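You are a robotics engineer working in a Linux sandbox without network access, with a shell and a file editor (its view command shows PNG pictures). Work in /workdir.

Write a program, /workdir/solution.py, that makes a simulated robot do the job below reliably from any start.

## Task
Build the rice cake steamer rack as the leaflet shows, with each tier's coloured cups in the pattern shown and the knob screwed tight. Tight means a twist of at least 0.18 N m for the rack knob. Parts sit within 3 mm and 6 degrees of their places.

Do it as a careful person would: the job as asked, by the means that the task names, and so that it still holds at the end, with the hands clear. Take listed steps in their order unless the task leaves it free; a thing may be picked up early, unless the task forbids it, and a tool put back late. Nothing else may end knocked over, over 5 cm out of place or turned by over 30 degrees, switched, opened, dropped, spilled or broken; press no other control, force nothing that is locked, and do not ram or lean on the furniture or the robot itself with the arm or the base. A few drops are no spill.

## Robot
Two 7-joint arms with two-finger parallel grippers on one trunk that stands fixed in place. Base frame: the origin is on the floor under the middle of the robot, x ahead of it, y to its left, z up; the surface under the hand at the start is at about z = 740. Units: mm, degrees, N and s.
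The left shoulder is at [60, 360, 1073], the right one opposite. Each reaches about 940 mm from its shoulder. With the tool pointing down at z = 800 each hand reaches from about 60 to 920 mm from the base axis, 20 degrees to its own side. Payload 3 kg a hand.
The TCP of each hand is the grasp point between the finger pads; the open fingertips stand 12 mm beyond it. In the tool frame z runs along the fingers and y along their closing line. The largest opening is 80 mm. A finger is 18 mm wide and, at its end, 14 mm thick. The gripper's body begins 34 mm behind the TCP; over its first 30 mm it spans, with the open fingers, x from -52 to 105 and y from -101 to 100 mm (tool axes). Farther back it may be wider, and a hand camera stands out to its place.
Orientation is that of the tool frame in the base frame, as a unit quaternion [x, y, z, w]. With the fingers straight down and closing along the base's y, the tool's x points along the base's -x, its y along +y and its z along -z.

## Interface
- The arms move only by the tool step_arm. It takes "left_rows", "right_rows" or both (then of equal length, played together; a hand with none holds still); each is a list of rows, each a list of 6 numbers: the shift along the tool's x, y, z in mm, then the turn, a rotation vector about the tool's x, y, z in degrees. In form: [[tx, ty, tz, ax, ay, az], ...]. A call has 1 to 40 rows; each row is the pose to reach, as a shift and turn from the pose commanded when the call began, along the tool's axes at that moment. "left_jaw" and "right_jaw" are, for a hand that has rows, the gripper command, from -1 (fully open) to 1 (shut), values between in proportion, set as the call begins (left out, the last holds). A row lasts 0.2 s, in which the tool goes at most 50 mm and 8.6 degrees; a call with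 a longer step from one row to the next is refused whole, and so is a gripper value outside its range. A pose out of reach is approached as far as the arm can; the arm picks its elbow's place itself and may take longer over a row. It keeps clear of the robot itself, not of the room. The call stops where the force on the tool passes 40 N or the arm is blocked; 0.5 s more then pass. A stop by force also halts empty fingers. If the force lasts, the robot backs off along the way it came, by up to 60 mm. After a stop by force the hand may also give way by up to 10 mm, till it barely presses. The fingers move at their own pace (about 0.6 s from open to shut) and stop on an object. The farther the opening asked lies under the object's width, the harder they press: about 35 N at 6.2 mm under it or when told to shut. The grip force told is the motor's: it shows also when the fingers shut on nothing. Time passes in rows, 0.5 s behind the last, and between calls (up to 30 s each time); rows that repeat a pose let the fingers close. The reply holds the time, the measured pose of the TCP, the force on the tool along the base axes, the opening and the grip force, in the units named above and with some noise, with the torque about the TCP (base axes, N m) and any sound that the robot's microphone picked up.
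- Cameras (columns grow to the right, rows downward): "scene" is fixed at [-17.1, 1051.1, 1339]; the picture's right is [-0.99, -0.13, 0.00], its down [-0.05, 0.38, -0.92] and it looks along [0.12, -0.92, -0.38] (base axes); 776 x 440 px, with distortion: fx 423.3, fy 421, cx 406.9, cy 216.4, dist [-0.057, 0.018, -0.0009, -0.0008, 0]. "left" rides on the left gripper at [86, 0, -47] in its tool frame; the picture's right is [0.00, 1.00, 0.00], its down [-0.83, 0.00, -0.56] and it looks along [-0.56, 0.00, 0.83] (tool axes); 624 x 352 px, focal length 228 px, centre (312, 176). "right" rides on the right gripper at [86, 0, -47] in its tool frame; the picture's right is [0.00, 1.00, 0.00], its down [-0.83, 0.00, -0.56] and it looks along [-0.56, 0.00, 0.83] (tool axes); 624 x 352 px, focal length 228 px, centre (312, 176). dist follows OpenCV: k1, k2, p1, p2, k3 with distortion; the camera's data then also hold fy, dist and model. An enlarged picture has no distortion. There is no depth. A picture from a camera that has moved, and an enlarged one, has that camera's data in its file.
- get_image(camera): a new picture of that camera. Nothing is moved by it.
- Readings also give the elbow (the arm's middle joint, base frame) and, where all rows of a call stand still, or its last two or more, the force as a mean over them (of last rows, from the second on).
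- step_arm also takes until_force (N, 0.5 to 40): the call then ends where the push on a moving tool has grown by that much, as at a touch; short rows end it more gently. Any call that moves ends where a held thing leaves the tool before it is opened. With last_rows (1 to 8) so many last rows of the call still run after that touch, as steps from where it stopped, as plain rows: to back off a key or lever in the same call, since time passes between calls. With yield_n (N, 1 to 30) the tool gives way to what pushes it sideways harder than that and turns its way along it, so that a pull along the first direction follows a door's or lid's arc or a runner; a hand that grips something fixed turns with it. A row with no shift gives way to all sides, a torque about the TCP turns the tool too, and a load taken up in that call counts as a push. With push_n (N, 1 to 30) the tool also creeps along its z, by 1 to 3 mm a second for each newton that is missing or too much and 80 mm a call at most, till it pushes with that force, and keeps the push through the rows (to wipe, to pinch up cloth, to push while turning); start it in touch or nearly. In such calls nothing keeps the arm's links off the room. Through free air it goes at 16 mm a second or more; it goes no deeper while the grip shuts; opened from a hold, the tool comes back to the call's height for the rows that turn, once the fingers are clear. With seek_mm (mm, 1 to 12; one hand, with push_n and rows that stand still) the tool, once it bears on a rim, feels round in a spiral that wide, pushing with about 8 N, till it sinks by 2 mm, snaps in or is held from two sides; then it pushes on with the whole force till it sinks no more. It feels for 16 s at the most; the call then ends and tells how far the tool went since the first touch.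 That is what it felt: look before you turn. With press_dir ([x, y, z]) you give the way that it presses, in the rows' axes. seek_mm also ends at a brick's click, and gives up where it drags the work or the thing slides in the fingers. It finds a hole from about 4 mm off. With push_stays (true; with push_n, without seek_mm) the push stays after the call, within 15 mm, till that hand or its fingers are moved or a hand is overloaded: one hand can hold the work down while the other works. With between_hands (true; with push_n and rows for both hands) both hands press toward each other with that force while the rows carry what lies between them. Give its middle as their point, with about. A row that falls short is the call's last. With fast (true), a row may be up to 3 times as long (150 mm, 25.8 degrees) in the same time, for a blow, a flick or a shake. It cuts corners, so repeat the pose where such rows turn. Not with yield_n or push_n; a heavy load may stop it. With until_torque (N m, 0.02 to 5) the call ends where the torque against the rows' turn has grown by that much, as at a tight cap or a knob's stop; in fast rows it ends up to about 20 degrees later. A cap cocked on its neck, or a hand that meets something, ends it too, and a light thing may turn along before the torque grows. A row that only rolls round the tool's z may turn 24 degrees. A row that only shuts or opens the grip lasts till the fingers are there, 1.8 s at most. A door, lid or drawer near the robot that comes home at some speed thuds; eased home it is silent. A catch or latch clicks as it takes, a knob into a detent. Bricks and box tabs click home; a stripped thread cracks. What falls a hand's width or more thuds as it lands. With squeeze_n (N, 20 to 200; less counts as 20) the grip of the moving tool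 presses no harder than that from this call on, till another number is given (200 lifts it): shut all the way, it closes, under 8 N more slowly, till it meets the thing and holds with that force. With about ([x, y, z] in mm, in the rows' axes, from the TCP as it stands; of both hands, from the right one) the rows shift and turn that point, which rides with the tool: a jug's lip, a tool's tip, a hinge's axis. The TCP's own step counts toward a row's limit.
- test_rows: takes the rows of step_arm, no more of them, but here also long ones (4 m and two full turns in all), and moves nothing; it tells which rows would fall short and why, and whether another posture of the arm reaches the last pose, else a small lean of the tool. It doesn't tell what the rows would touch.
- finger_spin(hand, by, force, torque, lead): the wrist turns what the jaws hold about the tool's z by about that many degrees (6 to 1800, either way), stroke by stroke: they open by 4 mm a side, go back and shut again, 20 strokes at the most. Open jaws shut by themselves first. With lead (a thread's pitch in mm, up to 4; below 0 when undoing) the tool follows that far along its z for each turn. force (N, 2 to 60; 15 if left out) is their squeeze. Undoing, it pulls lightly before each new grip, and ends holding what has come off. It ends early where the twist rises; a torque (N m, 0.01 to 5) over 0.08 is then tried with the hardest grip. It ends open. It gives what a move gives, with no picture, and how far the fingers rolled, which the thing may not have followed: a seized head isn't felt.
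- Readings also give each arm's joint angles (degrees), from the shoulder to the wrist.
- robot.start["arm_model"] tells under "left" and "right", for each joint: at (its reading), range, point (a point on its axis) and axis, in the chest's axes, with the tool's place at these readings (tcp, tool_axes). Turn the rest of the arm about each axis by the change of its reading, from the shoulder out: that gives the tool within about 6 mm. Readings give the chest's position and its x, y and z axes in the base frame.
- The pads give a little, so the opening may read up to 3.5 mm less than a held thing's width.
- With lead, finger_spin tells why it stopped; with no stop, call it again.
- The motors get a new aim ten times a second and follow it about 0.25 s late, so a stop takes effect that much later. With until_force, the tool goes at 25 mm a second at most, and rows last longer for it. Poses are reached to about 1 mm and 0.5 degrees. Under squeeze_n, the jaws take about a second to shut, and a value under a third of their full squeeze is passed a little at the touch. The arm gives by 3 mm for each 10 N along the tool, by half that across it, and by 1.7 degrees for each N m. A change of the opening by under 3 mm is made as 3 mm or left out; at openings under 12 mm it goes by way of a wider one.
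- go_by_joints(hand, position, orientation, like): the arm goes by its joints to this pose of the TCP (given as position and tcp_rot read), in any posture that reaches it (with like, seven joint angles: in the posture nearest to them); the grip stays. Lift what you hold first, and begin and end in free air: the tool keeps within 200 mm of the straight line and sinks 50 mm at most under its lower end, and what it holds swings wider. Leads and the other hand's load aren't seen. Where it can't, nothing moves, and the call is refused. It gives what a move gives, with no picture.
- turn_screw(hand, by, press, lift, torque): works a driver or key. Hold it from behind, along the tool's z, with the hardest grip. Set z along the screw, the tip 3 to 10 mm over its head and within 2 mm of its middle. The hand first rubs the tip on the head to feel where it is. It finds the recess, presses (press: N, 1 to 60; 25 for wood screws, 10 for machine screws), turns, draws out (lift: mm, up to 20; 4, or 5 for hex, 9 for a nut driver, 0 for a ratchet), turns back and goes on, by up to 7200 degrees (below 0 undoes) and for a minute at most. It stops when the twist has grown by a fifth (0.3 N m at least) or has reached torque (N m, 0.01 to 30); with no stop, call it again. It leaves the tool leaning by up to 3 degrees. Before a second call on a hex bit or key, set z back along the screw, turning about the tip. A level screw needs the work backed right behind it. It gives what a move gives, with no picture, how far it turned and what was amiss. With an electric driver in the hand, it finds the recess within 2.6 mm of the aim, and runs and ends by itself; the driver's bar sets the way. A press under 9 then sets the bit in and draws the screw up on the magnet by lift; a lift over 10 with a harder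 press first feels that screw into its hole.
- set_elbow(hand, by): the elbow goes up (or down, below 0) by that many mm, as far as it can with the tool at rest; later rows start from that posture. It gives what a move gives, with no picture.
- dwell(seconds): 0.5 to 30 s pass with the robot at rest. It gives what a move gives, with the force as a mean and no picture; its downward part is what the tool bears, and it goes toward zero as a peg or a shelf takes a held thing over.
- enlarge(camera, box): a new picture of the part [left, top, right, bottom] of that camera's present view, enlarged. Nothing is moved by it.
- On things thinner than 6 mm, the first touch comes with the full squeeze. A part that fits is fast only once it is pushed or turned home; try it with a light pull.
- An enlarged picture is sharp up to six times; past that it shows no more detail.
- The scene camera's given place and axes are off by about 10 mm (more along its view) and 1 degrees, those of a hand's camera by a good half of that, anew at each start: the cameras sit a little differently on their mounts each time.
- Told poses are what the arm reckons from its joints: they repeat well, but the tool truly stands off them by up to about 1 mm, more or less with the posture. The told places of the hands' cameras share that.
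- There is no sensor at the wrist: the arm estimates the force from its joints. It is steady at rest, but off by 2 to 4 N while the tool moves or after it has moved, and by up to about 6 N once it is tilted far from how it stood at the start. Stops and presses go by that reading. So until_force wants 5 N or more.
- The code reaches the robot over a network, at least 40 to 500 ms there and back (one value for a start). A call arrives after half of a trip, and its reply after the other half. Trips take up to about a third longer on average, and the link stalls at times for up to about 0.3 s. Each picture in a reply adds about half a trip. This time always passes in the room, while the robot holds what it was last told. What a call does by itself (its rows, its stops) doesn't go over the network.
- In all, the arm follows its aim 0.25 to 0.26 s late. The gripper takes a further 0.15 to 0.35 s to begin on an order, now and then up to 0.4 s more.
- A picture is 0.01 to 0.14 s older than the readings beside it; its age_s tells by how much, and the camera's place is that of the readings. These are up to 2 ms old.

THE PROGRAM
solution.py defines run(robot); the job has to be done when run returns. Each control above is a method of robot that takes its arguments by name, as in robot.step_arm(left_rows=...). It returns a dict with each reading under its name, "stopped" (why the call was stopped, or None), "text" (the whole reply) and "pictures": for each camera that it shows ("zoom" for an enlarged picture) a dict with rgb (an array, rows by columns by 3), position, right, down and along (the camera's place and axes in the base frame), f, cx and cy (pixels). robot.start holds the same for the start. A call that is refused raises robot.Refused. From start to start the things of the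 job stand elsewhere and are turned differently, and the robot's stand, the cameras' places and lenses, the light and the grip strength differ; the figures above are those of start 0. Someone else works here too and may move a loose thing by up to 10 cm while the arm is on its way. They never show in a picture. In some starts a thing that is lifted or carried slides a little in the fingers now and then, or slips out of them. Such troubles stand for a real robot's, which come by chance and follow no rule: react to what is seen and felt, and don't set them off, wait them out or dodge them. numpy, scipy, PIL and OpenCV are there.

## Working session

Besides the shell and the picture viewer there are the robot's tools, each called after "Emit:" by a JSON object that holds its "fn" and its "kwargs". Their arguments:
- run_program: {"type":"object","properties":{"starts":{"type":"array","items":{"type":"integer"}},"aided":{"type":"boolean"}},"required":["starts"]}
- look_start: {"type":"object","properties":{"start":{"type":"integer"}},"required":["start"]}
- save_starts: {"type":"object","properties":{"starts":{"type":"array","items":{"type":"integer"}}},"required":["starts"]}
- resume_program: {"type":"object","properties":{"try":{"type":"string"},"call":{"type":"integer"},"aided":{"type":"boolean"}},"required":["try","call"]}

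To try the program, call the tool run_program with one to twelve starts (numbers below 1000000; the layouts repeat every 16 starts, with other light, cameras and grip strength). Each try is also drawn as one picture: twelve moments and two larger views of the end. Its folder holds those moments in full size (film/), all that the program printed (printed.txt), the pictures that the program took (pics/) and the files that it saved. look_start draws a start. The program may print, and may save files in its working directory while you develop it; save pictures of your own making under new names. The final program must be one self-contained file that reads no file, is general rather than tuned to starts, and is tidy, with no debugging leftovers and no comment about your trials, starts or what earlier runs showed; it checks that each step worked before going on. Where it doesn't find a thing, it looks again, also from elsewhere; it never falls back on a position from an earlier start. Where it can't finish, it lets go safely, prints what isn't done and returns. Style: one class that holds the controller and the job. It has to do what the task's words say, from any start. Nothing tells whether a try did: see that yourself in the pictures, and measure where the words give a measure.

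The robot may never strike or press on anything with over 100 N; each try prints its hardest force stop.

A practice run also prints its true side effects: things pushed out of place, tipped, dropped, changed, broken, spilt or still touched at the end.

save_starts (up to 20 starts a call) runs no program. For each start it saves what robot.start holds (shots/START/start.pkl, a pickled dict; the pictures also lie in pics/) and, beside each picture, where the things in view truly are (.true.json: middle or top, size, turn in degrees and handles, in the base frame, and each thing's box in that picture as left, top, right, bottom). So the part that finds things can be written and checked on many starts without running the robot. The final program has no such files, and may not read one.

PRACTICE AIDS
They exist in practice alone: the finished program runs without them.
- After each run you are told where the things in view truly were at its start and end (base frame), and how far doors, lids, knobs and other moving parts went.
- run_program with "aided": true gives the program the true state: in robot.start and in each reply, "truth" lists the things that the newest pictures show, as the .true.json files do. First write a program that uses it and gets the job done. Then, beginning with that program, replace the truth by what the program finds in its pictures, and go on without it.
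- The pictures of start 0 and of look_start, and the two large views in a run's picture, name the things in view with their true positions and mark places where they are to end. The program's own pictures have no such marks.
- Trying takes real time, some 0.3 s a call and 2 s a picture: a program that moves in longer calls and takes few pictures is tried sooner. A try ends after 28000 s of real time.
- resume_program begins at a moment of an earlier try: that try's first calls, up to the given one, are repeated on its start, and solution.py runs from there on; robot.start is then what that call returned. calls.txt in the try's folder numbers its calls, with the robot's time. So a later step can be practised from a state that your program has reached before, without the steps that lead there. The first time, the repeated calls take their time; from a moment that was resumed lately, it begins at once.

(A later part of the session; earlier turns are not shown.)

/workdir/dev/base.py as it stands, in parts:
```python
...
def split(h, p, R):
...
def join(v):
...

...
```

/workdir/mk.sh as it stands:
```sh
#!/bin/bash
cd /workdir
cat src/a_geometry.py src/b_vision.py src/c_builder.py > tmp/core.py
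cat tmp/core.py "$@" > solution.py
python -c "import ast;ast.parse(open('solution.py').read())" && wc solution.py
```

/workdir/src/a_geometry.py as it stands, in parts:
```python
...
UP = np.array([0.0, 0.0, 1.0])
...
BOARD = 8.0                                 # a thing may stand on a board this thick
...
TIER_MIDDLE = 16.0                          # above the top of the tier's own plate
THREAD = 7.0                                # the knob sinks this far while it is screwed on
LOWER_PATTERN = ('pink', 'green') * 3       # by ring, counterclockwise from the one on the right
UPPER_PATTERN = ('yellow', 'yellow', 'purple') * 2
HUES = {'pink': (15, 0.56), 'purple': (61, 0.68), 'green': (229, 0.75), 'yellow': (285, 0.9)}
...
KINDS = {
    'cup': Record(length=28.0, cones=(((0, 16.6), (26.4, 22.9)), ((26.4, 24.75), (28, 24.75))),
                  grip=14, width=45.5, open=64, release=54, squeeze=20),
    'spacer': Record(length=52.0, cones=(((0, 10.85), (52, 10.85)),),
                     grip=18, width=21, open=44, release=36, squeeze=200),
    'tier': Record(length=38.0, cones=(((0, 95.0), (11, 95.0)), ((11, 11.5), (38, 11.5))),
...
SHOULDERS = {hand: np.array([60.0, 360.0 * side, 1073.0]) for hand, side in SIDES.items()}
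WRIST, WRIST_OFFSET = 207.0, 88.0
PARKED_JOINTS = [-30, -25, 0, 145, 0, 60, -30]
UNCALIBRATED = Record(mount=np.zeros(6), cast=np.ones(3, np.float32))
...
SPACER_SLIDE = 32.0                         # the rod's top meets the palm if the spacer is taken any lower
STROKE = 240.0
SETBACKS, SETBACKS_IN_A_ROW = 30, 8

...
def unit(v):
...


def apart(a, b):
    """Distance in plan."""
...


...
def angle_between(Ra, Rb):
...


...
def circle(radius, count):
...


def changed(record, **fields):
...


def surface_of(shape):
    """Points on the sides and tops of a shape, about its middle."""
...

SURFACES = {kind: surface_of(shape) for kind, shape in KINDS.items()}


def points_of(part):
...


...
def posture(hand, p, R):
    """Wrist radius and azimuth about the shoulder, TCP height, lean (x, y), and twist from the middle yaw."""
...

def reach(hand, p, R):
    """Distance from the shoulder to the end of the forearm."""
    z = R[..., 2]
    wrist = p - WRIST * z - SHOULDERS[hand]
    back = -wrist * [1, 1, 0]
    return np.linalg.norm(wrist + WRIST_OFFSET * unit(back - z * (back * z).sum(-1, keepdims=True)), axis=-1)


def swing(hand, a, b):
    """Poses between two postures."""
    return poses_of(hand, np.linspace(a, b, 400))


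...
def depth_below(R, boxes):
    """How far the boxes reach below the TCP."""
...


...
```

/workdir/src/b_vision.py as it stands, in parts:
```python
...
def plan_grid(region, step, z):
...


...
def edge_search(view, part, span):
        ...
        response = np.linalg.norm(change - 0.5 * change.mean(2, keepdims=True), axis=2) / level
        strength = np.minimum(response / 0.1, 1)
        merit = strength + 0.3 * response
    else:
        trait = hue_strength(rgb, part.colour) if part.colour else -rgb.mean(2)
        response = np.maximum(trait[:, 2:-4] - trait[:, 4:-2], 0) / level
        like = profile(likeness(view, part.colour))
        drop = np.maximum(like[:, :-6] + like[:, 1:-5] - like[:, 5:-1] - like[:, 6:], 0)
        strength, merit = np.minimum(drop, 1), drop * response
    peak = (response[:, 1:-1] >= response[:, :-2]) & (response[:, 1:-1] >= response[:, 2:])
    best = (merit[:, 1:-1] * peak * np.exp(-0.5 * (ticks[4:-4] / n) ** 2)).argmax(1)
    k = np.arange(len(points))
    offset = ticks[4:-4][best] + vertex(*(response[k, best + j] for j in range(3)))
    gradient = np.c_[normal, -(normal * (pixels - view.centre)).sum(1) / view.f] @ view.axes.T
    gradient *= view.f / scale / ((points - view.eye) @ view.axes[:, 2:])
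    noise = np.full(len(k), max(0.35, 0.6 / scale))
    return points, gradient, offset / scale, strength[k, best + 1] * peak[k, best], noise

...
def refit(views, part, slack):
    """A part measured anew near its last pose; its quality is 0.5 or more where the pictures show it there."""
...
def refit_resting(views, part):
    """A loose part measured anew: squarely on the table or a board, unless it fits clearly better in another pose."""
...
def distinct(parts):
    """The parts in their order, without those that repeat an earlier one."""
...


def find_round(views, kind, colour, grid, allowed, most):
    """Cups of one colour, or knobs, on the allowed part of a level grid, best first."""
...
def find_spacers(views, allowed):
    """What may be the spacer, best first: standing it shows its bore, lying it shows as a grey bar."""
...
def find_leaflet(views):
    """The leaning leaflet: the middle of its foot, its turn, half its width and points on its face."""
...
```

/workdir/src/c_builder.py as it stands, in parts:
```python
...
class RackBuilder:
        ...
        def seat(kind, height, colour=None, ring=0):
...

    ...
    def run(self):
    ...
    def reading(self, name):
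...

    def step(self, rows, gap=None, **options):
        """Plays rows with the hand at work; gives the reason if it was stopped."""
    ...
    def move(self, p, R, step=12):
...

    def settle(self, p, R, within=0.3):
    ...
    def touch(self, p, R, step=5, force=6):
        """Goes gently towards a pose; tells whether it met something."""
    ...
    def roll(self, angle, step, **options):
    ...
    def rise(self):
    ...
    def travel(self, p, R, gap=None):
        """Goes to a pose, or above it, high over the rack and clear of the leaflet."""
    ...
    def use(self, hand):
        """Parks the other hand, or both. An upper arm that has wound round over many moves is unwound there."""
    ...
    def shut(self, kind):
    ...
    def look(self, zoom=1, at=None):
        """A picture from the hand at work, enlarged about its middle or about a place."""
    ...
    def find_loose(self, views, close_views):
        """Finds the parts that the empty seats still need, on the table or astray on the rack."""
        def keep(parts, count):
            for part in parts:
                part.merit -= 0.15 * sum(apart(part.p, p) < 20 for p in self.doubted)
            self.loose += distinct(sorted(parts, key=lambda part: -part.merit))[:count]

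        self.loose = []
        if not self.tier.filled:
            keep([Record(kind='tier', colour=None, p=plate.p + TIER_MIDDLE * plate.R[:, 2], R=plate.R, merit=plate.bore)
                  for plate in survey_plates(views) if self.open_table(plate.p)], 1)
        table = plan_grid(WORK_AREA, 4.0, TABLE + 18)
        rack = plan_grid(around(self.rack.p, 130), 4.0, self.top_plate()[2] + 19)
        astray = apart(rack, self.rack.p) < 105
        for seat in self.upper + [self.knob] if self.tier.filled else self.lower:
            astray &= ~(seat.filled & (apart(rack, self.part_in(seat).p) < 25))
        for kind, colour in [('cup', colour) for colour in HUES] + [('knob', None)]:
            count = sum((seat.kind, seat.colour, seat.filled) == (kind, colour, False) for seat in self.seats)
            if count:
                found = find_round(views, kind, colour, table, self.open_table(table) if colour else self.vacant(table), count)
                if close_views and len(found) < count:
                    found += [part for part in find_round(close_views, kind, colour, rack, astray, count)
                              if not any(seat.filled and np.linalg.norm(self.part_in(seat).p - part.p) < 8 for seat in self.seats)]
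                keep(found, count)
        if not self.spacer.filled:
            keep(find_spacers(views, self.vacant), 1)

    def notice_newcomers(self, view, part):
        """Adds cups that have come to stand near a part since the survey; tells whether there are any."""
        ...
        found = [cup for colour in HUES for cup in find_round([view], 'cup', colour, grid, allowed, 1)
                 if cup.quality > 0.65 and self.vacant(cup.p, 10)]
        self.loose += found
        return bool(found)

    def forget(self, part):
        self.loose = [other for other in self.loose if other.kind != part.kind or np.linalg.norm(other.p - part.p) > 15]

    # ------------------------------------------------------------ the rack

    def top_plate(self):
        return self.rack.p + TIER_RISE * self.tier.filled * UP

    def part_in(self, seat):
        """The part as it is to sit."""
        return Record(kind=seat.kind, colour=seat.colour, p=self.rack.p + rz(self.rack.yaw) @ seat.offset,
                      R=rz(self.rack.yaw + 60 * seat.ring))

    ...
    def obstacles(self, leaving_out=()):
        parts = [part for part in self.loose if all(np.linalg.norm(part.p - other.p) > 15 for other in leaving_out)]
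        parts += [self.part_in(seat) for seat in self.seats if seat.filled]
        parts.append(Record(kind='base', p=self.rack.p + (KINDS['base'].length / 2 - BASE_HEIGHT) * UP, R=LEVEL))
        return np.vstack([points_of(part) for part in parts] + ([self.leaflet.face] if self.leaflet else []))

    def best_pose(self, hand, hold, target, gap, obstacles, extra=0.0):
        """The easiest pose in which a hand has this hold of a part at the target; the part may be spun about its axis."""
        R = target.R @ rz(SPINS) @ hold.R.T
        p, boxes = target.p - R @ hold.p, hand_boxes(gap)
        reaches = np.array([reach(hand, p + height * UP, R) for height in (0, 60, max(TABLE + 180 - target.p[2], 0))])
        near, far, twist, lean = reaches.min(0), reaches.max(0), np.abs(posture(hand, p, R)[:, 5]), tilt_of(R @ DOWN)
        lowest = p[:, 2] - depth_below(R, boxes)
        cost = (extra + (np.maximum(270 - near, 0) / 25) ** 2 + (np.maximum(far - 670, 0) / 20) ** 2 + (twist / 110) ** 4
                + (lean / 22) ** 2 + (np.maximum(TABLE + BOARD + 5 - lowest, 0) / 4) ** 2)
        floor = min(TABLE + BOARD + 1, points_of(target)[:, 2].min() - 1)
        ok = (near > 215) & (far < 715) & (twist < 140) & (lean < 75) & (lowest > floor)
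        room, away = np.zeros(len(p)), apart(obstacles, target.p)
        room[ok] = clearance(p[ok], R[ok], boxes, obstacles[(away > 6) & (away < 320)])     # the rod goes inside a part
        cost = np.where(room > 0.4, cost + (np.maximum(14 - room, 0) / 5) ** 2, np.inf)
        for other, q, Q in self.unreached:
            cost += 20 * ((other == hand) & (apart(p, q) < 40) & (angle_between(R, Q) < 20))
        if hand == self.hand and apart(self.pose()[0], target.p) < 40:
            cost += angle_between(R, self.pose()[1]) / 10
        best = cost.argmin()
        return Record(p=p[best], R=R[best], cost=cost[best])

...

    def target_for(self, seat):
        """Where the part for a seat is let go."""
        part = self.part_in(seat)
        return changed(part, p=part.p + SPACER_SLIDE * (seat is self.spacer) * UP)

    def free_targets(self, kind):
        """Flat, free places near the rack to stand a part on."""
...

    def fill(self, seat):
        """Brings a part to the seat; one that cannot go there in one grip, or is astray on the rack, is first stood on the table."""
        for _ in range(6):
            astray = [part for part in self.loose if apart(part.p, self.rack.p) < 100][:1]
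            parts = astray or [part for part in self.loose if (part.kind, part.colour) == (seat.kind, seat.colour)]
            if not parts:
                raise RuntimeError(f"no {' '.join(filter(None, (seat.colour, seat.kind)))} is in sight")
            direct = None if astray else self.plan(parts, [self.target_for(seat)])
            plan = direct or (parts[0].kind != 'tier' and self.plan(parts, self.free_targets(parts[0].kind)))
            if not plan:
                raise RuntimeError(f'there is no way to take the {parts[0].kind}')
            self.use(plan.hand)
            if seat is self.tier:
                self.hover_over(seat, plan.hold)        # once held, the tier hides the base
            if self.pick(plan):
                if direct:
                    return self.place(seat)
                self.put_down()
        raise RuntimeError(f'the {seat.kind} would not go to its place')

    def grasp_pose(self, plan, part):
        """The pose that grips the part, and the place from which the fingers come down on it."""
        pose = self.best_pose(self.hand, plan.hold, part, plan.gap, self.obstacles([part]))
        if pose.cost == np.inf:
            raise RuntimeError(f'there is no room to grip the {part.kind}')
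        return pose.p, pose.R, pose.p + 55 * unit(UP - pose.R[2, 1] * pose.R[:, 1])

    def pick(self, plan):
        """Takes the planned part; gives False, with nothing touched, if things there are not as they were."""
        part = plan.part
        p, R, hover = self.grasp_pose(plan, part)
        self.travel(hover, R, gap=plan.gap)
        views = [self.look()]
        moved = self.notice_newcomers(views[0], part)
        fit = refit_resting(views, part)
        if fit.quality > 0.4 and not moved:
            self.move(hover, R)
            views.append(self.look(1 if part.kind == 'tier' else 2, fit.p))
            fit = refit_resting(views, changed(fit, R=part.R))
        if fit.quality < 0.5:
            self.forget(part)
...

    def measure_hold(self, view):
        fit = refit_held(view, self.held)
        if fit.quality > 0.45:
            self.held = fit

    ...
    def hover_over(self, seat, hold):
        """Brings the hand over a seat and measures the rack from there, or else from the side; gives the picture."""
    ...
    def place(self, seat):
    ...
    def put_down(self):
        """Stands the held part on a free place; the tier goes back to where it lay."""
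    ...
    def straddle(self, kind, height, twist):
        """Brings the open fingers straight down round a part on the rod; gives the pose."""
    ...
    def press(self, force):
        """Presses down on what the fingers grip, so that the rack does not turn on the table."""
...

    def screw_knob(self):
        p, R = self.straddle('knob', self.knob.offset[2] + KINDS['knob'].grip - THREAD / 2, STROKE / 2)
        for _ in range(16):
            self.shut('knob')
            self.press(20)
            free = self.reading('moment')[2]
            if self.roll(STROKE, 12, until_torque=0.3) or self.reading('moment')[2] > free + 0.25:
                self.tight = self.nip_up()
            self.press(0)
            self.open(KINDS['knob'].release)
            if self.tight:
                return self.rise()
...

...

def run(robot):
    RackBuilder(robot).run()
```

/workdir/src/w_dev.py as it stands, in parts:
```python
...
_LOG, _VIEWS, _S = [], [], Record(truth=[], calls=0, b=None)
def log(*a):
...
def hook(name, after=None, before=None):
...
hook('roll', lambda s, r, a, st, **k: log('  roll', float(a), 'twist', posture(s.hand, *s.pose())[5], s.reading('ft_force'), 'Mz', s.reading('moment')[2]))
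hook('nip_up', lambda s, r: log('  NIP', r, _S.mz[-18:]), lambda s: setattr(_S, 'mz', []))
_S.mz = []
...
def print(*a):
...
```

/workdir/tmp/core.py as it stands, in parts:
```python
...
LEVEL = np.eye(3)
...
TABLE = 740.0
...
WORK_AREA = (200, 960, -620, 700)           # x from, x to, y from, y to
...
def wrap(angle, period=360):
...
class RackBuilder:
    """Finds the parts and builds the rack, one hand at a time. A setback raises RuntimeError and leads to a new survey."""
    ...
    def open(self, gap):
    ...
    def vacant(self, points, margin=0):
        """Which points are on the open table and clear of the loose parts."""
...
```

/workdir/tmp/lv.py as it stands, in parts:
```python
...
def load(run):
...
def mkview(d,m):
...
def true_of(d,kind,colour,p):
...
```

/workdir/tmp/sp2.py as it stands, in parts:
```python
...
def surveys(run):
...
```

View /workdir/tmp/m.png

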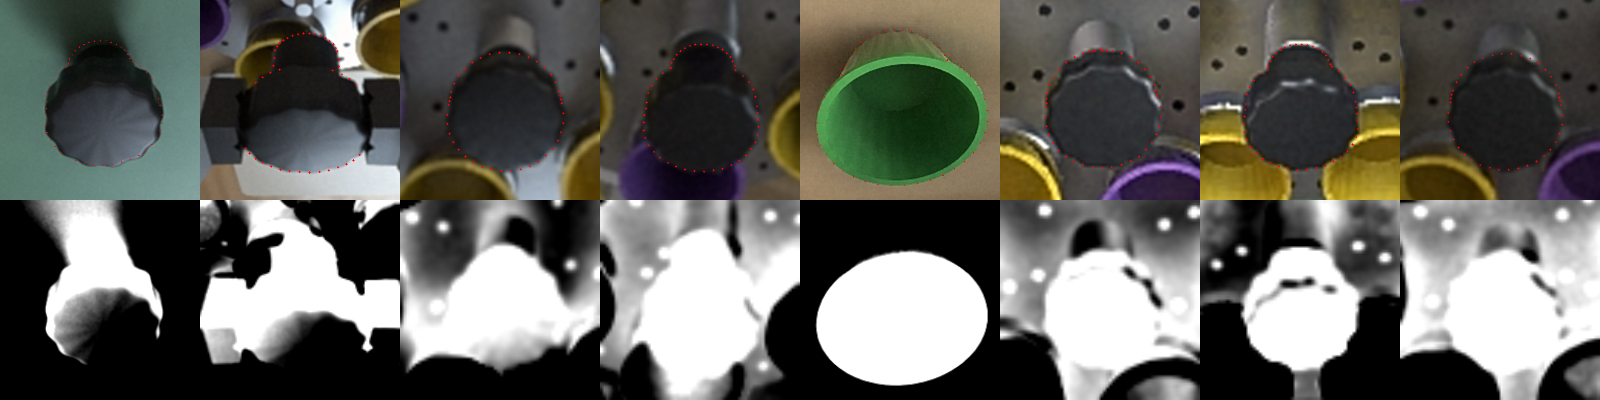

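```bash
cd /workdir; cat > tmp/k3.py <<'E'
import sys; sys.path.insert(0,'tmp')
from sp2 import *
import collections
def onrack(run):
    V,m=load(run); out=collections.defaultdict(list)
    for a,b in zip(V,V[1:]):
        if a['held'] or b['held'] or b['call']-a['call']>3 or a['f']>300 or b['f']>300 or a['gap']>75: continue
        base=true_of(b,'base',None,np.zeros(3)); tier=true_of(b,'tier',None,np.zeros(3)); k=true_of(b,'knob',None,np.zeros(3))
        if not base or not tier or tier['centre'][2]<820: continue
        P=np.r_[base['centre'][:2],0]; dist=[np.linalg.norm(d['told'][0]-P-[0,0,811]) for d in (a,b)]
        if abs(dist[0]-260)>25 or abs(dist[1]-250)>25: continue
        on=k and k['centre'][2]>850; views=[mkview(a,m),mkview(b,m)]
        for z in (868,861):
            f=refit(views,Record(kind='knob',colour=None,p=P+[0,0,z],R=LEVEL),(4,3,5))
            key='none' if not on else 'right' if abs(k['centre'][2]-z)<3 else 'wrong'
            out[key].append('%.2f(%+.0f)'%(f.quality,f.p[2]-z))
    return dict(out)
def table(run):
    S,m=surveys(run); ds=S[0]; views=[mkview(d,m) for d in ds]
    T={t['name']+str(np.round(np.array(t['centre'])/20)):t for d in ds for t in d['truth'] if 'centre' in t and 'yaw' in t}
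    b=RackBuilder.__new__(RackBuilder); b.rack=Record(p=np.array([t for t in T.values() if 'rack base' in t['name']][0]['centre'])); b.leaflet=find_leaflet(views)
    b.loose=[Record(kind=kd,p=np.array(t['centre'])) for t in T.values() for kd in ('cup','tier') if kd in t['name']]
    P=np.array([t for t in T.values() if 'knob' in t['name']][0]['centre'])
    g=plan_grid(WORK_AREA,4.,TABLE+18); c=find_round(views,'knob',None,g,b.vacant(g),1)
    V,m=load(run); close=[d for d in V if not d['held'] and np.linalg.norm(d['tool'][0]-P)<90][:2]
    f=close and refit_resting([mkview(d,m) for d in close],Record(kind='knob',colour=None,p=P+1.,R=LEVEL))
    return [('T' if np.linalg.norm(q.p-P)<8 else 'f')+'%.2f/%.2f'%(q.merit,q.quality) for q in c[:3]], f and ('%.2f'%f.quality,f.p-P)
for s in sys.argv[1:]: print(s,*table('016_start'+s),*[k+' '+' '.join(v[:3]) for k,v in onrack('016_start'+s).items()],flush=True)
E
t(){ (python tmp/k3.py 34 35 40 41 36 > tmp/o1.txt 2>&1 & python tmp/k3.py 42 43 45 46 47 > tmp/o2.txt 2>&1; wait); cat tmp/o1.txt tmp/o2.txt; }
t; python - <<'E'
s=open('/workdir/src/b_vision.py').read()
s=s.replace('''        strength, merit = np.minimum(drop, 1), drop * response
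''','''        if not part.colour:     # steel that mirrors something dark is nearly as black as the knob
            drop = np.maximum(drop, like[:, 1:-5] * np.minimum(response / 0.2, 1))
        strength, merit = np.minimum(drop, 1), drop * response
''')
open('/workdir/src/b_vision.py','w').write(s)
E
./mk.sh; t
```

```text
34 ['T1.43/0.88'] ('0.99', array([ 0.1,  0.3, -0. ])) none 0.06(+0) 0.08(-0) 0.09(+1) right 0.63(-1) 0.69(-2) wrong 0.50(+0) 0.62(-7)
35 ['T1.60/1.00'] ('0.90', array([ 0.6, -0.3, -0.1])) none 0.05(+0) 0.06(+0) 0.20(-2) right 0.61(-1) 0.71(-1) wrong 0.59(+5) 0.68(-7)
40 ['T1.44/0.84'] ('0.53', array([-0.5, -0.3, -0. ])) none 0.16(-2) 0.16(-1) 0.16(-0) right 0.57(-2) 0.69(-2) wrong 0.56(+5) 0.67(-7)
41 ['T1.56/1.00'] ('0.76', array([-1.2, -1. , -0.2])) none 0.05(+1) 0.04(+1) 0.08(+1) right 0.69(-1) 0.91(-2) wrong 0.68(+5) 0.91(-8)
36 ['T1.40/0.82'] []
42 ['T1.53/0.99'] ('0.92', array([-0.2,  0.9, -0. ])) none 0.06(-0) 0.05(-0) 0.13(-0) right 0.73(-1) 0.84(-2) 0.83(-1) wrong 0.75(+5) 0.78(-7) 0.83(-7)
43 ['T1.49/0.89'] ('0.96', array([ 0. ,  1. , -0.2])) none 0.10(+3) 0.13(+1) 0.08(-0) right 0.56(-1) 0.58(-1) wrong 0.54(+5) 0.56(-7)
45 ['T1.32/0.83'] ('0.77', array([-2.5,  1. , -0.1])) none 0.11(-2) 0.12(-0) 0.14(-1) right 0.69(-1) 0.75(-2) wrong 0.72(+5) 0.78(-8)
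46 ['T1.39/0.85'] ('0.90', array([ 0.5, -0.3, -0.1])) none 0.11(+0) 0.15(-0) 0.11(+1) right 0.59(-1) 0.70(-1) wrong 0.63(+5) 0.61(-6)
47 ['T1.38/0.81', 'f0.96/0.59'] ('0.52', array([-1. , -1.6, -0. ])) none 0.12(+0) 0.09(-0) 0.10(+0) right 0.45(-1) 0.71(-1) 0.78(-2) wrong 0.37(+3) 0.68(+5) 0.80(-8)
 1354  8408 67179 solution.py
34 ['T1.43/0.88'] ('0.99', array([ 0.1,  0.3, -0. ])) none 0.09(+0) 0.09(-0) 0.08(+0) right 0.82(-1) 0.89(-2) wrong 0.82(+5) 0.83(-7)
35 ['T1.60/1.00', 'f0.93/0.52'] ('0.90', array([ 0.5, -0.3, -0.2])) none 0.05(-0) 0.06(+0) 0.21(-2) right 0.70(-1) 0.84(-1) wrong 0.70(+5) 0.80(-7)
40 ['T1.35/0.75'] ('0.69', array([-0.5,  0.1, -0.1])) none 0.18(-2) 0.17(-1) 0.20(-0) right 0.75(-2) 0.85(-1) wrong 0.75(+5) 0.83(-7)
41 ['T1.57/1.00'] ('0.79', array([-1.2, -0.9, -0.2])) none 0.05(+1) 0.04(+1) 0.08(+1) right 0.87(-1) 0.94(-2) wrong 0.82(+5) 0.94(-8)
36 ['T1.44/0.86'] []
42 ['T1.53/0.99'] ('0.92', array([-0.2,  0.9, -0. ])) none 0.06(-0) 0.05(-0) 0.16(-0) right 0.86(-2) 0.88(-2) 0.90(-1) wrong 0.86(+5) 0.83(-7) 0.91(-7)
43 ['T1.54/0.94'] ('0.96', array([ 0. ,  1. , -0.2])) none 0.12(+2) 0.15(+1) 0.10(+1) right 0.75(-1) 0.79(-2) wrong 0.75(+5) 0.80(-7)
45 ['T1.32/0.83'] ('0.84', array([-2.6,  0.9, -0.1])) none 0.11(-2) 0.13(-0) 0.14(-1) right 0.79(-1) 0.84(-2) wrong 0.81(+5) 0.87(-8)
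46 ['T1.39/0.85'] ('0.91', array([ 0.5, -0.3, -0.1])) none 0.11(-0) 0.16(-0) 0.10(+1) right 0.78(-1) 0.90(-1) wrong 0.81(+5) 0.85(-7)
47 ['T1.43/0.86', 'f0.96/0.59'] ('0.67', array([-1.1, -1.3, -0.1])) none 0.11(+0) 0.10(-0) 0.13(+1) right 0.77(-1) 0.84(-1) 0.86(-2) wrong 0.58(+4) 0.83(+5) 0.86(-8)
```

```bash
cd /workdir; python - <<'E'
def sub(path, pairs):
    s=open(path).read()
    for a,b in pairs:
        assert s.count(a)==1,(s.count(a),a)
        s=s.replace(a,b)
    open(path,'w').write(s)
s=open('src/a_geometry.py').read()
sub('src/a_geometry.py',[
("WRIST, WRIST_OFFSET = 207.0, 88.0\n","""UPPER_ARM, FOREARM, FOREARM_KINK = 327.0, 393.0, 12.0
WRIST, WRIST_OFFSET = 207.0, 88.0
COLUMN_RADIUS = 120.0                       # the hands keep this far from the column under each shoulder
"""),
("THREAD = 7.0                                # the knob sinks this far while it is screwed on\n",
 "THREAD = 7.0                                # the knob sinks this far while it is screwed on\nTIGHT = 0.18                                # N m\n"),
("STROKE = 240.0\n","STROKE, NUDGE = 240.0, 3.0\n"),
("SURFACES = {kind: surface_of(shape) for kind, shape in KINDS.items()}\n",
 """SURFACES = {kind: surface_of(shape) for kind, shape in KINDS.items()}
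COLUMNS = np.vstack([circle(COLUMN_RADIUS, 36) + [x, y, z] for x, y, top in SHOULDERS.values() for z in np.arange(TABLE, top, 25)])
"""),
(s[s.index("def reach("):s.index("def swing(")],'''def forearm_end(hand, p, R):
    """Where the forearm ends, from the shoulder."""
    z = R[..., 2]
    wrist = p - WRIST * z - SHOULDERS[hand]
    back = -wrist * [1, 1, 0]
    return wrist + WRIST_OFFSET * unit(back - z * (back * z).sum(-1, keepdims=True))


def reach(hand, p, R):
    return np.linalg.norm(forearm_end(hand, p, R), axis=-1)


def wrist_bend(hand, p, R):
    """How far the tool is bent down from the line of the forearm, with the elbow up."""
    end, far, z = forearm_end(hand, p, R), reach(hand, p, R), R[..., 2]
    droop = np.arccos(np.clip((far ** 2 + FOREARM ** 2 - UPPER_ARM ** 2) / (2 * far * FOREARM), -1, 1)) - np.arcsin(end[..., 2] / far)
    outward_lean = np.arctan2((z * unit(end * [1, 1, 0])).sum(-1), -z[..., 2])
    return 90 - FOREARM_KINK - np.degrees(droop + outward_lean)


'''),
])
s=open('src/c_builder.py').read()
sub('src/c_builder.py',[
("""        def keep(parts, count):
            for part in parts:
                part.merit -= 0.15 * sum(apart(part.p, p) < 20 for p in self.doubted)
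            self.loose += distinct(sorted(parts, key=lambda part: -part.merit))[:count]
""","""        def keep(parts, count, doubt=0.0):
            for part in parts:
                part.merit -= 0.15 * sum(apart(part.p, p) < 30 for p in self.doubted)
            parts = distinct(sorted(parts, key=lambda part: -part.merit))
            self.loose += [part for k, part in enumerate(parts[:count + 2]) if k < count or part.merit > parts[0].merit - doubt]
"""),
("""            keep(find_spacers(views, self.vacant), 1)
""","""            spacers = find_spacers(views, self.vacant)
            for part in spacers:            # the fringe of the table is seen less sharply and has other things on it
                part.merit -= max(apart(part.p, self.rack.p) - 350, 0) / 1500
            keep(spacers, 1, doubt=0.12)
"""),
("        return np.vstack([points_of(part) for part in parts] + ([self.leaflet.face] if self.leaflet else []))",
 "        return np.vstack([COLUMNS, *map(points_of, parts)] + ([self.leaflet.face] if self.leaflet else []))"),
("""        lowest = p[:, 2] - depth_below(R, boxes)
""","""        lowest, bend = p[:, 2] - depth_below(R, boxes), wrist_bend(hand, p, R)
"""),
("""                + (lean / 22) ** 2 + (np.maximum(TABLE + BOARD + 5 - lowest, 0) / 4) ** 2)""",
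 """                + (lean / 22) ** 2 + (np.maximum(5 - bend, 0) / 12) ** 2 + (np.maximum(TABLE + BOARD + 5 - lowest, 0) / 4) ** 2)"""),
("(twist < 140) & (lean < 75) & (lowest > floor)","(twist < 140) & (lean < 75) & (bend > -24) & (lowest > floor)"),
("            cost += 20 * ((other == hand) & (apart(p, q) < 40) & (angle_between(R, Q) < 20))",
 "            cost += ((other == hand) & (apart(p, q) < 70)) * (5 + 20 * (angle_between(R, Q) < 30))"),
(s[s.index("    def fill(self"):s.index("    def measure_hold")],'''    def fill(self, seat):
        """Brings a part to the seat.

        One that cannot go there in one grip is first stood on the table, as is one astray on the rack or in the way.
        """
        for _ in range(8):
            astray = [part for part in self.loose if apart(part.p, self.rack.p) < 100][:1]
            wanted = [part for part in self.loose if (part.kind, part.colour) == (seat.kind, seat.colour)]
            parts = astray or (wanted if seat.kind == 'cup' else wanted[:1])
            if not parts:
                raise RuntimeError(f"no {' '.join(filter(None, (seat.colour, seat.kind)))} is in sight and in reach")
            direct = None if astray else self.plan(parts, [self.target_for(seat)])
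            neighbours = [part for part in self.loose if part.kind == 'cup' and 15 < apart(part.p, parts[0].p) < 90]
            plan = direct or self.plan_aside(parts) or self.plan_aside(neighbours)
            if not plan:
                self.give_up_on(parts[0])
                continue
            self.use(plan.hand)
            if direct and seat is self.tier:
                self.hover_over(seat, plan.hold)        # once held, the tier hides the base
            if self.pick(plan):
                if direct:
                    return self.place(seat)
                self.put_down()
        raise RuntimeError(f'the {seat.kind} would not go to its place')

    def grasp_pose(self, plan, part):
        """The pose that grips the part, with the place from which the fingers come down on it."""
        pose = self.best_pose(self.hand, plan.hold, part, plan.gap, self.obstacles([part]))
        return changed(pose, hover=pose.p + 55 * unit(UP - pose.R[2, 1] * pose.R[:, 1]))

    def pick(self, plan):
        """Takes the planned part; gives False, with nothing touched, if things there are not as they were."""
        part, grasp = plan.part, self.grasp_pose(plan, plan.part)
        if grasp.cost == np.inf:
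            return False
        self.travel(grasp.hover, grasp.R, gap=plan.gap)
        views = [self.look()]
        crowded = self.notice_newcomers(views[0], part)
        fit = refit_resting(views, part)
        if fit.quality > 0.4 and not crowded:
            self.move(grasp.hover, grasp.R)
            views.append(self.look(1 if part.kind == 'tier' else 2, fit.p))
            fit = refit_resting(views, changed(fit, R=part.R))
        if fit.quality < 0.5:
            self.give_up_on(part)
            return False
        self.forget(part)
        self.loose.insert(0, fit)
        grasp = self.grasp_pose(plan, fit)
        if crowded or grasp.cost == np.inf:
            return False
        if angle_between(grasp.R, self.pose()[1]) > 25:
            self.travel(grasp.hover, grasp.R)
        self.settle(grasp.hover, grasp.R, 1.0)
        if not self.touch(grasp.p, grasp.R):
            self.settle(grasp.p, grasp.R, 0.5)
        elif np.linalg.norm(self.pose()[0] - grasp.p) > 5:
            raise RuntimeError(f'the hand met something on its way to the {part.kind}')
        p, R = self.pose()
        self.shut(part.kind)
        self.forget(fit)
        self.origin = fit
        self.held = changed(fit, p=((fit.p - p) @ R) * [1, 0, 1], R=R.T @ fit.R if part.kind == 'tier' else plan.hold.R)
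        self.rise()
        return True

'''),
("""    def target_for(self, seat):""","""    def plan_aside(self, parts):
        return self.plan(parts, self.free_targets(parts[0].kind)) if parts and parts[0].kind != 'tier' else None

    def target_for(self, seat):"""),
("""    # ------------------------------------------------------------ the rack
""","""    def give_up_on(self, part):
        self.forget(part)
        self.doubted.append(part.p)

    # ------------------------------------------------------------ the rack
"""),
(s[s.index("    def screw_knob"):s.index("def run(robot)")],'''    def nudge(self, depth=0.0):
        """Turns the hand on by a little; gives the twist read, which any move leaves off by some 0.1 N m."""
        self.step([[0, 0, share * depth, 0, 0, share * NUDGE] for share in (0.5, 1)])
        return self.reading('moment')[2]

    def screw_knob(self):
        """Runs the knob down in long strokes; wherever it resists, the next grip tries whether it comes tight."""
        p, R = self.straddle('knob', self.knob.offset[2] + KINDS['knob'].grip - THREAD / 2, STROKE / 2)
        idle, resists = np.mean([self.nudge() for _ in range(14)]), False
        for _ in range(24):
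            self.roll(posture(self.hand, *self.pose())[5] - STROKE / 2, 22)
            self.settle(p, R, 0.5)
            self.shut('knob')
            if resists:
                self.tight, resists = self.nip_up(idle), False
            else:
                self.press(18)
                resists = bool(self.roll(STROKE, 12, until_torque=0.3)) or self.reading('moment')[2] > idle + 0.25
            self.press(0)
            self.open(KINDS['knob'].release)
            if self.tight:
                return self.rise()
        raise RuntimeError('the knob does not come tight')

    def nip_up(self, idle):
        """Turns the knob on in small steps, never back; tells whether its mean twist is well over the one asked for.

        The hand follows the fingers down where they slip, so that the press stays.
        """
        self.press(11)
        twists, slip = [], 0.0
        while len(twists) < 22:
            height = self.pose()[0][2]
            twists.append(self.nudge(slip) - idle)
            slip = height - self.pose()[0][2]
            if len(twists) >= 6 and np.mean(twists[-6:]) > 1.55 * TIGHT:
                return True
        return bool(np.mean(twists[-12:]) > 1.15 * TIGHT)


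'''),
])
sub('src/w_dev.py',[
("hook('nip_up', lambda s, r: log('  NIP', r, _S.mz[-18:]), lambda s: setattr(_S, 'mz', []))","hook('nip_up', lambda s, r, idle: log('  NIP', r, 'idle', idle, 'grip', s.reading('gripper_force'), s.reading('position'), s.reading('ft_force'), ' '.join('%.2f' % (m - idle) for m in _S.mz[1:])), lambda s, idle: setattr(_S, 'mz', []))"),
])
E
./mk.sh; cat tmp/off2.py
```

```text
 1399  8727 69634 solution.py
import sys,pickle,time,json,glob; sys.path.insert(0,'tmp')
from core import *
np.set_printoptions(precision=0,suppress=True,linewidth=220)
def world(s):
    T={}
    for f in glob.glob(f'shots/{s}/pics/*.true.json'):
        d=json.load(open(f)); d=d if isinstance(d,list) else d.get('things',d)
        for t in d:
            if 'yaw' in t: T[t['name'],tuple(t['centre'])]=t
    T=list(T.values())
    b=RackBuilder(Record(start=pickle.load(open('shots/5/start.pkl','rb'))))
    real={1:17,2:18,6:22,7:23,9:25,12:28,13:29,14:30}
    if s in real:
        b.rack,b.leaflet,b.spots,b.loose=pickle.load(open(f'tmp/world{real[s]}.pkl','rb')); return b
    B=[t for t in T if 'rack base' in t['name']][0]
    b.rack=Record(p=np.r_[B['centre'][:2],755.],yaw=B['yaw'],base_yaw=B['yaw'])
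    L=[t for t in T if 'leaflet' in t['name']]
    if L:
        L=min(L,key=lambda t:abs(t['centre'][1])); R=rz(L['yaw']+90.); p=np.r_[(np.array(L['centre'])-98*R[:,0])[:2],740]
        b.leaflet=Record(p=p,R=R,half=215,face=np.array([p+R@[.57*z,y,z] for y in np.linspace(-215,215,38) for z in np.linspace(0,265,26)]))
    g=plan_grid((360,700,-380,420),16.,740.).reshape(-1,3); b.spots=g,np.zeros(len(g))
    for t in T:
        for k in ('cup','spacer','tier','knob'):
            if k in t['name']: b.loose.append(Record(kind=k,colour=t['name'].split()[0] if k=='cup' else None,p=np.array(t['centre'],float),R=rz(float(t['yaw']))@ry(t['tilt'])))
    return b
for s in map(int,sys.argv[1:]):
    b=world(s); t0=time.time(); out=[]
    for seats in b.steps.values():
        for seat in sorted(seats,key=lambda seat:-apart(b.part_in(seat).p,SHOULDERS['left'])):
            for _ in range(3):
                parts=[p for p in b.loose if (p.kind,p.colour)==(seat.kind,seat.colour)]
                if not parts: out.append('MISSING'); break
                plan=b.plan(parts,[b.target_for(seat)]); direct=plan
                if not plan: T=b.free_targets(seat.kind); plan=b.plan(parts,T)
                if not plan: out.append('NOPLAN%s'%parts[0].p); break
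                b.hand=plan.hand; b.forget(plan.part)
                out.append('%s%s%s%+d:%.0f'%('' if direct else 'RELAY%s'%plan.part.p[:2],seat.kind[0],plan.hand[0].upper(),round(np.degrees(np.arctan2(plan.hold.R[0,2],-plan.hold.R[2,2]))),plan.cost))
                if direct: break
                b.loose.append(changed(T[0],colour=seat.colour))
            seat.filled=True
    print(s,'%.0fs'%(time.time()-t0),' '.join(out))
```

```bash
cd /workdir; (python tmp/off2.py 0 1 2 3 4 5 6 7 > tmp/o1.txt 2>&1 & python tmp/off2.py 8 9 10 11 12 13 14 15 > tmp/o2.txt 2>&1; wait); cat tmp/o1.txt tmp/o2.txt
```

```text
0 4s cR+0:4 cR+0:1 cL+0:4 cL+0:1 cL+0:1 cL+0:6 sL+0:0 tR+0:3 cR+0:1 cR+0:1 cR-8:2 cR-8:2 cR-8:2 cL+0:7 kL-16:3
1 4s cL+0:1 cL+0:1 cL+0:2 cL+0:2 cL-8:2 cR+0:9 sL-55:21 tR+0:3 cR-16:4 cL+0:4 cL+0:1 cL+0:2 cL-8:2 cL-25:6 kL+8:0
2 4s cL+0:1 cL+0:1 cL+0:1 cL+0:1 cL+0:1 cL+0:5 sR+0:3 tR+0:0 cR+0:1 cR+0:2 cR-8:3 cL+0:5 cL+0:1 cL-25:9 kL+0:0
3 3s cL+0:1 cL+0:1 cL+0:1 cL+0:2 cL+16:3 cL+0:4 MISSING tR+0:3 cR+0:1 cL+0:4 cL+0:1 cL+0:1 cL+0:1 cL+0:4 kL-8:1
4 4s cL+0:1 cL+0:1 cL+0:2 cR-8:4 cR+16:10 cR-25:10 sR+0:0 tR+0:0 cR+0:1 cR+0:1 cR-8:2 cL+0:4 cL+0:1 cL+0:4 MISSING
5 4s cL+0:1 cL+0:1 cL+0:1 cL+0:1 cL+0:1 cL+0:5 sL+0:0 tR+0:3 cR+0:2 cR+0:2 cL+0:4 cL+0:1 cL+0:1 cL+0:4 kR-25:5
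6 4s cL+0:1 cL+0:1 cL+0:1 cL+0:1 cR+0:4 cL+0:7 sL-45:21 tL-8:0 cL+0:1 cL+0:1 cL+0:1 cL+0:1 cL+0:2 cL+0:5 kL+0:0
7 4s cL+0:1 cL+0:1 cL+0:1 cL+0:1 cR+0:5 cR+0:6 sL+0:3 tL+0:0 cL+0:1 cL+0:1 cL+0:1 cL+0:2 cL+0:2 cR+0:8 kL+0:3
8 4s cL+0:1 cL+0:1 cL+0:1 cL+0:1 cL-8:2 cL+0:4 sL+0:0 tL+0:0 cL+0:1 cL-8:2 cL+0:1 cL+0:1 cL-8:3 cL+25:6 kL+0:0
9 4s cR+0:4 cR+0:1 cL+0:4 cL+0:1 cL-8:2 cL-16:9 sR+0:3 tR+0:0 cR+0:1 cR+0:2 cR+0:1 cR-8:2 cL+0:4 cL-25:7 kR-8:3
10 3s cL+0:1 cL+0:1 cL+0:1 cL+0:1 cL+0:3 cL+0:5 sL+0:0 tR+0:3 cR+0:2 cR-16:3 cL+0:4 cL+0:2 cL+0:1 cL+0:6 MISSING
11 4s cL+0:1 cL+0:1 cL-8:2 cL+0:1 cL-16:4 cL+16:8 MISSING tL-8:0 cL+0:1 cL+0:1 cL+0:1 cL+8:4 cL+0:1 cL+0:4 MISSING
12 4s cL+0:1 cL+0:1 cL+0:1 cL+16:3 cR+0:5 cL+0:8 sL-8:1 tL-8:0 cL+0:1 cL+0:2 cL+0:1 cL+25:5 cL-8:3 cR-35:22 kR+0:0
13 4s cL+0:1 cL-8:3 cL+0:1 cL+0:1 cL+0:1 cL+0:5 sR-45:22 tR+0:1 cR+0:2 cR+0:3 cR+0:1 cL+0:4 cL+0:1 cL+25:7 kL+0:0
14 4s cL+0:1 cL+0:1 cL+0:1 cL+0:1 cR+0:4 cR+0:6 sR+0:0 tR+0:0 cR+0:1 cR+8:2 cR+0:2 cR-8:3 cL+0:4 cL+0:4 kL+0:0
15 4s cL+0:1 cL+0:1 cL+0:1 cL+0:1 cR+0:4 cL+0:7 sL+0:0 tL+0:0 cL+0:1 cL+0:1 cL+0:1 cL+0:1 cL+0:1 cL+25:7 MISSING
```

```bash
cd /workdir; ./mk.sh src/w_dev.py; cat > tmp/sum.py <<'E'
import sys,glob,pickle,re
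sys.path.insert(0,'/workdir/tmp')
from core import *
def final(V):
    T={}
    for v in V[-2:]:
        for t in v['truth']:
            if 'yaw' in t: T[t['name'],tuple(t['centre'])]=t
    return list(T.values())
for run in sorted(glob.glob('/workdir/runs/%s_*'%sys.argv[1])):
    L=open(run+'/dev.txt').read().split('\n'); V,c=pickle.load(open(run+'/views.pkl','rb'))
    rel=[]
    for v in V:
        k=[t for t in v['truth'] if 'knob' in t['name']]; b=[t for t in v['truth'] if 'rack base' in t['name']]
        if k and b and 855<k[0]['centre'][2]<870 and not v['held']: rel.append((k[0]['yaw']-b[0]['yaw'],b[0]['yaw'],k[0]['centre'][2]))
    print(run.split('/')[-1],'dKnob %.0f dBase %.0f z %.0f'%(wrap(rel[-1][0]-rel[0][0]),wrap(rel[-1][1]-rel[0][1]),rel[-1][2]) if rel else '', 't',L[-2][:6])
    for l in L:
        if 'PRINT' in l and 'is built' not in l or 'crack' in l or 'thud' in l or 'Traceback' in l or 'Error' in l: print('     ',l[:150])
        if 'NIP' in l:
            v=[float(x) for x in l.split(']')[-1].split()]; print('      NIP',' '.join(l.split()[3:8]),'n',len(v),'last6 %.2f'%np.mean(v[-6:]))
E
```

```text
 1485  9434 75603 solution.py
```

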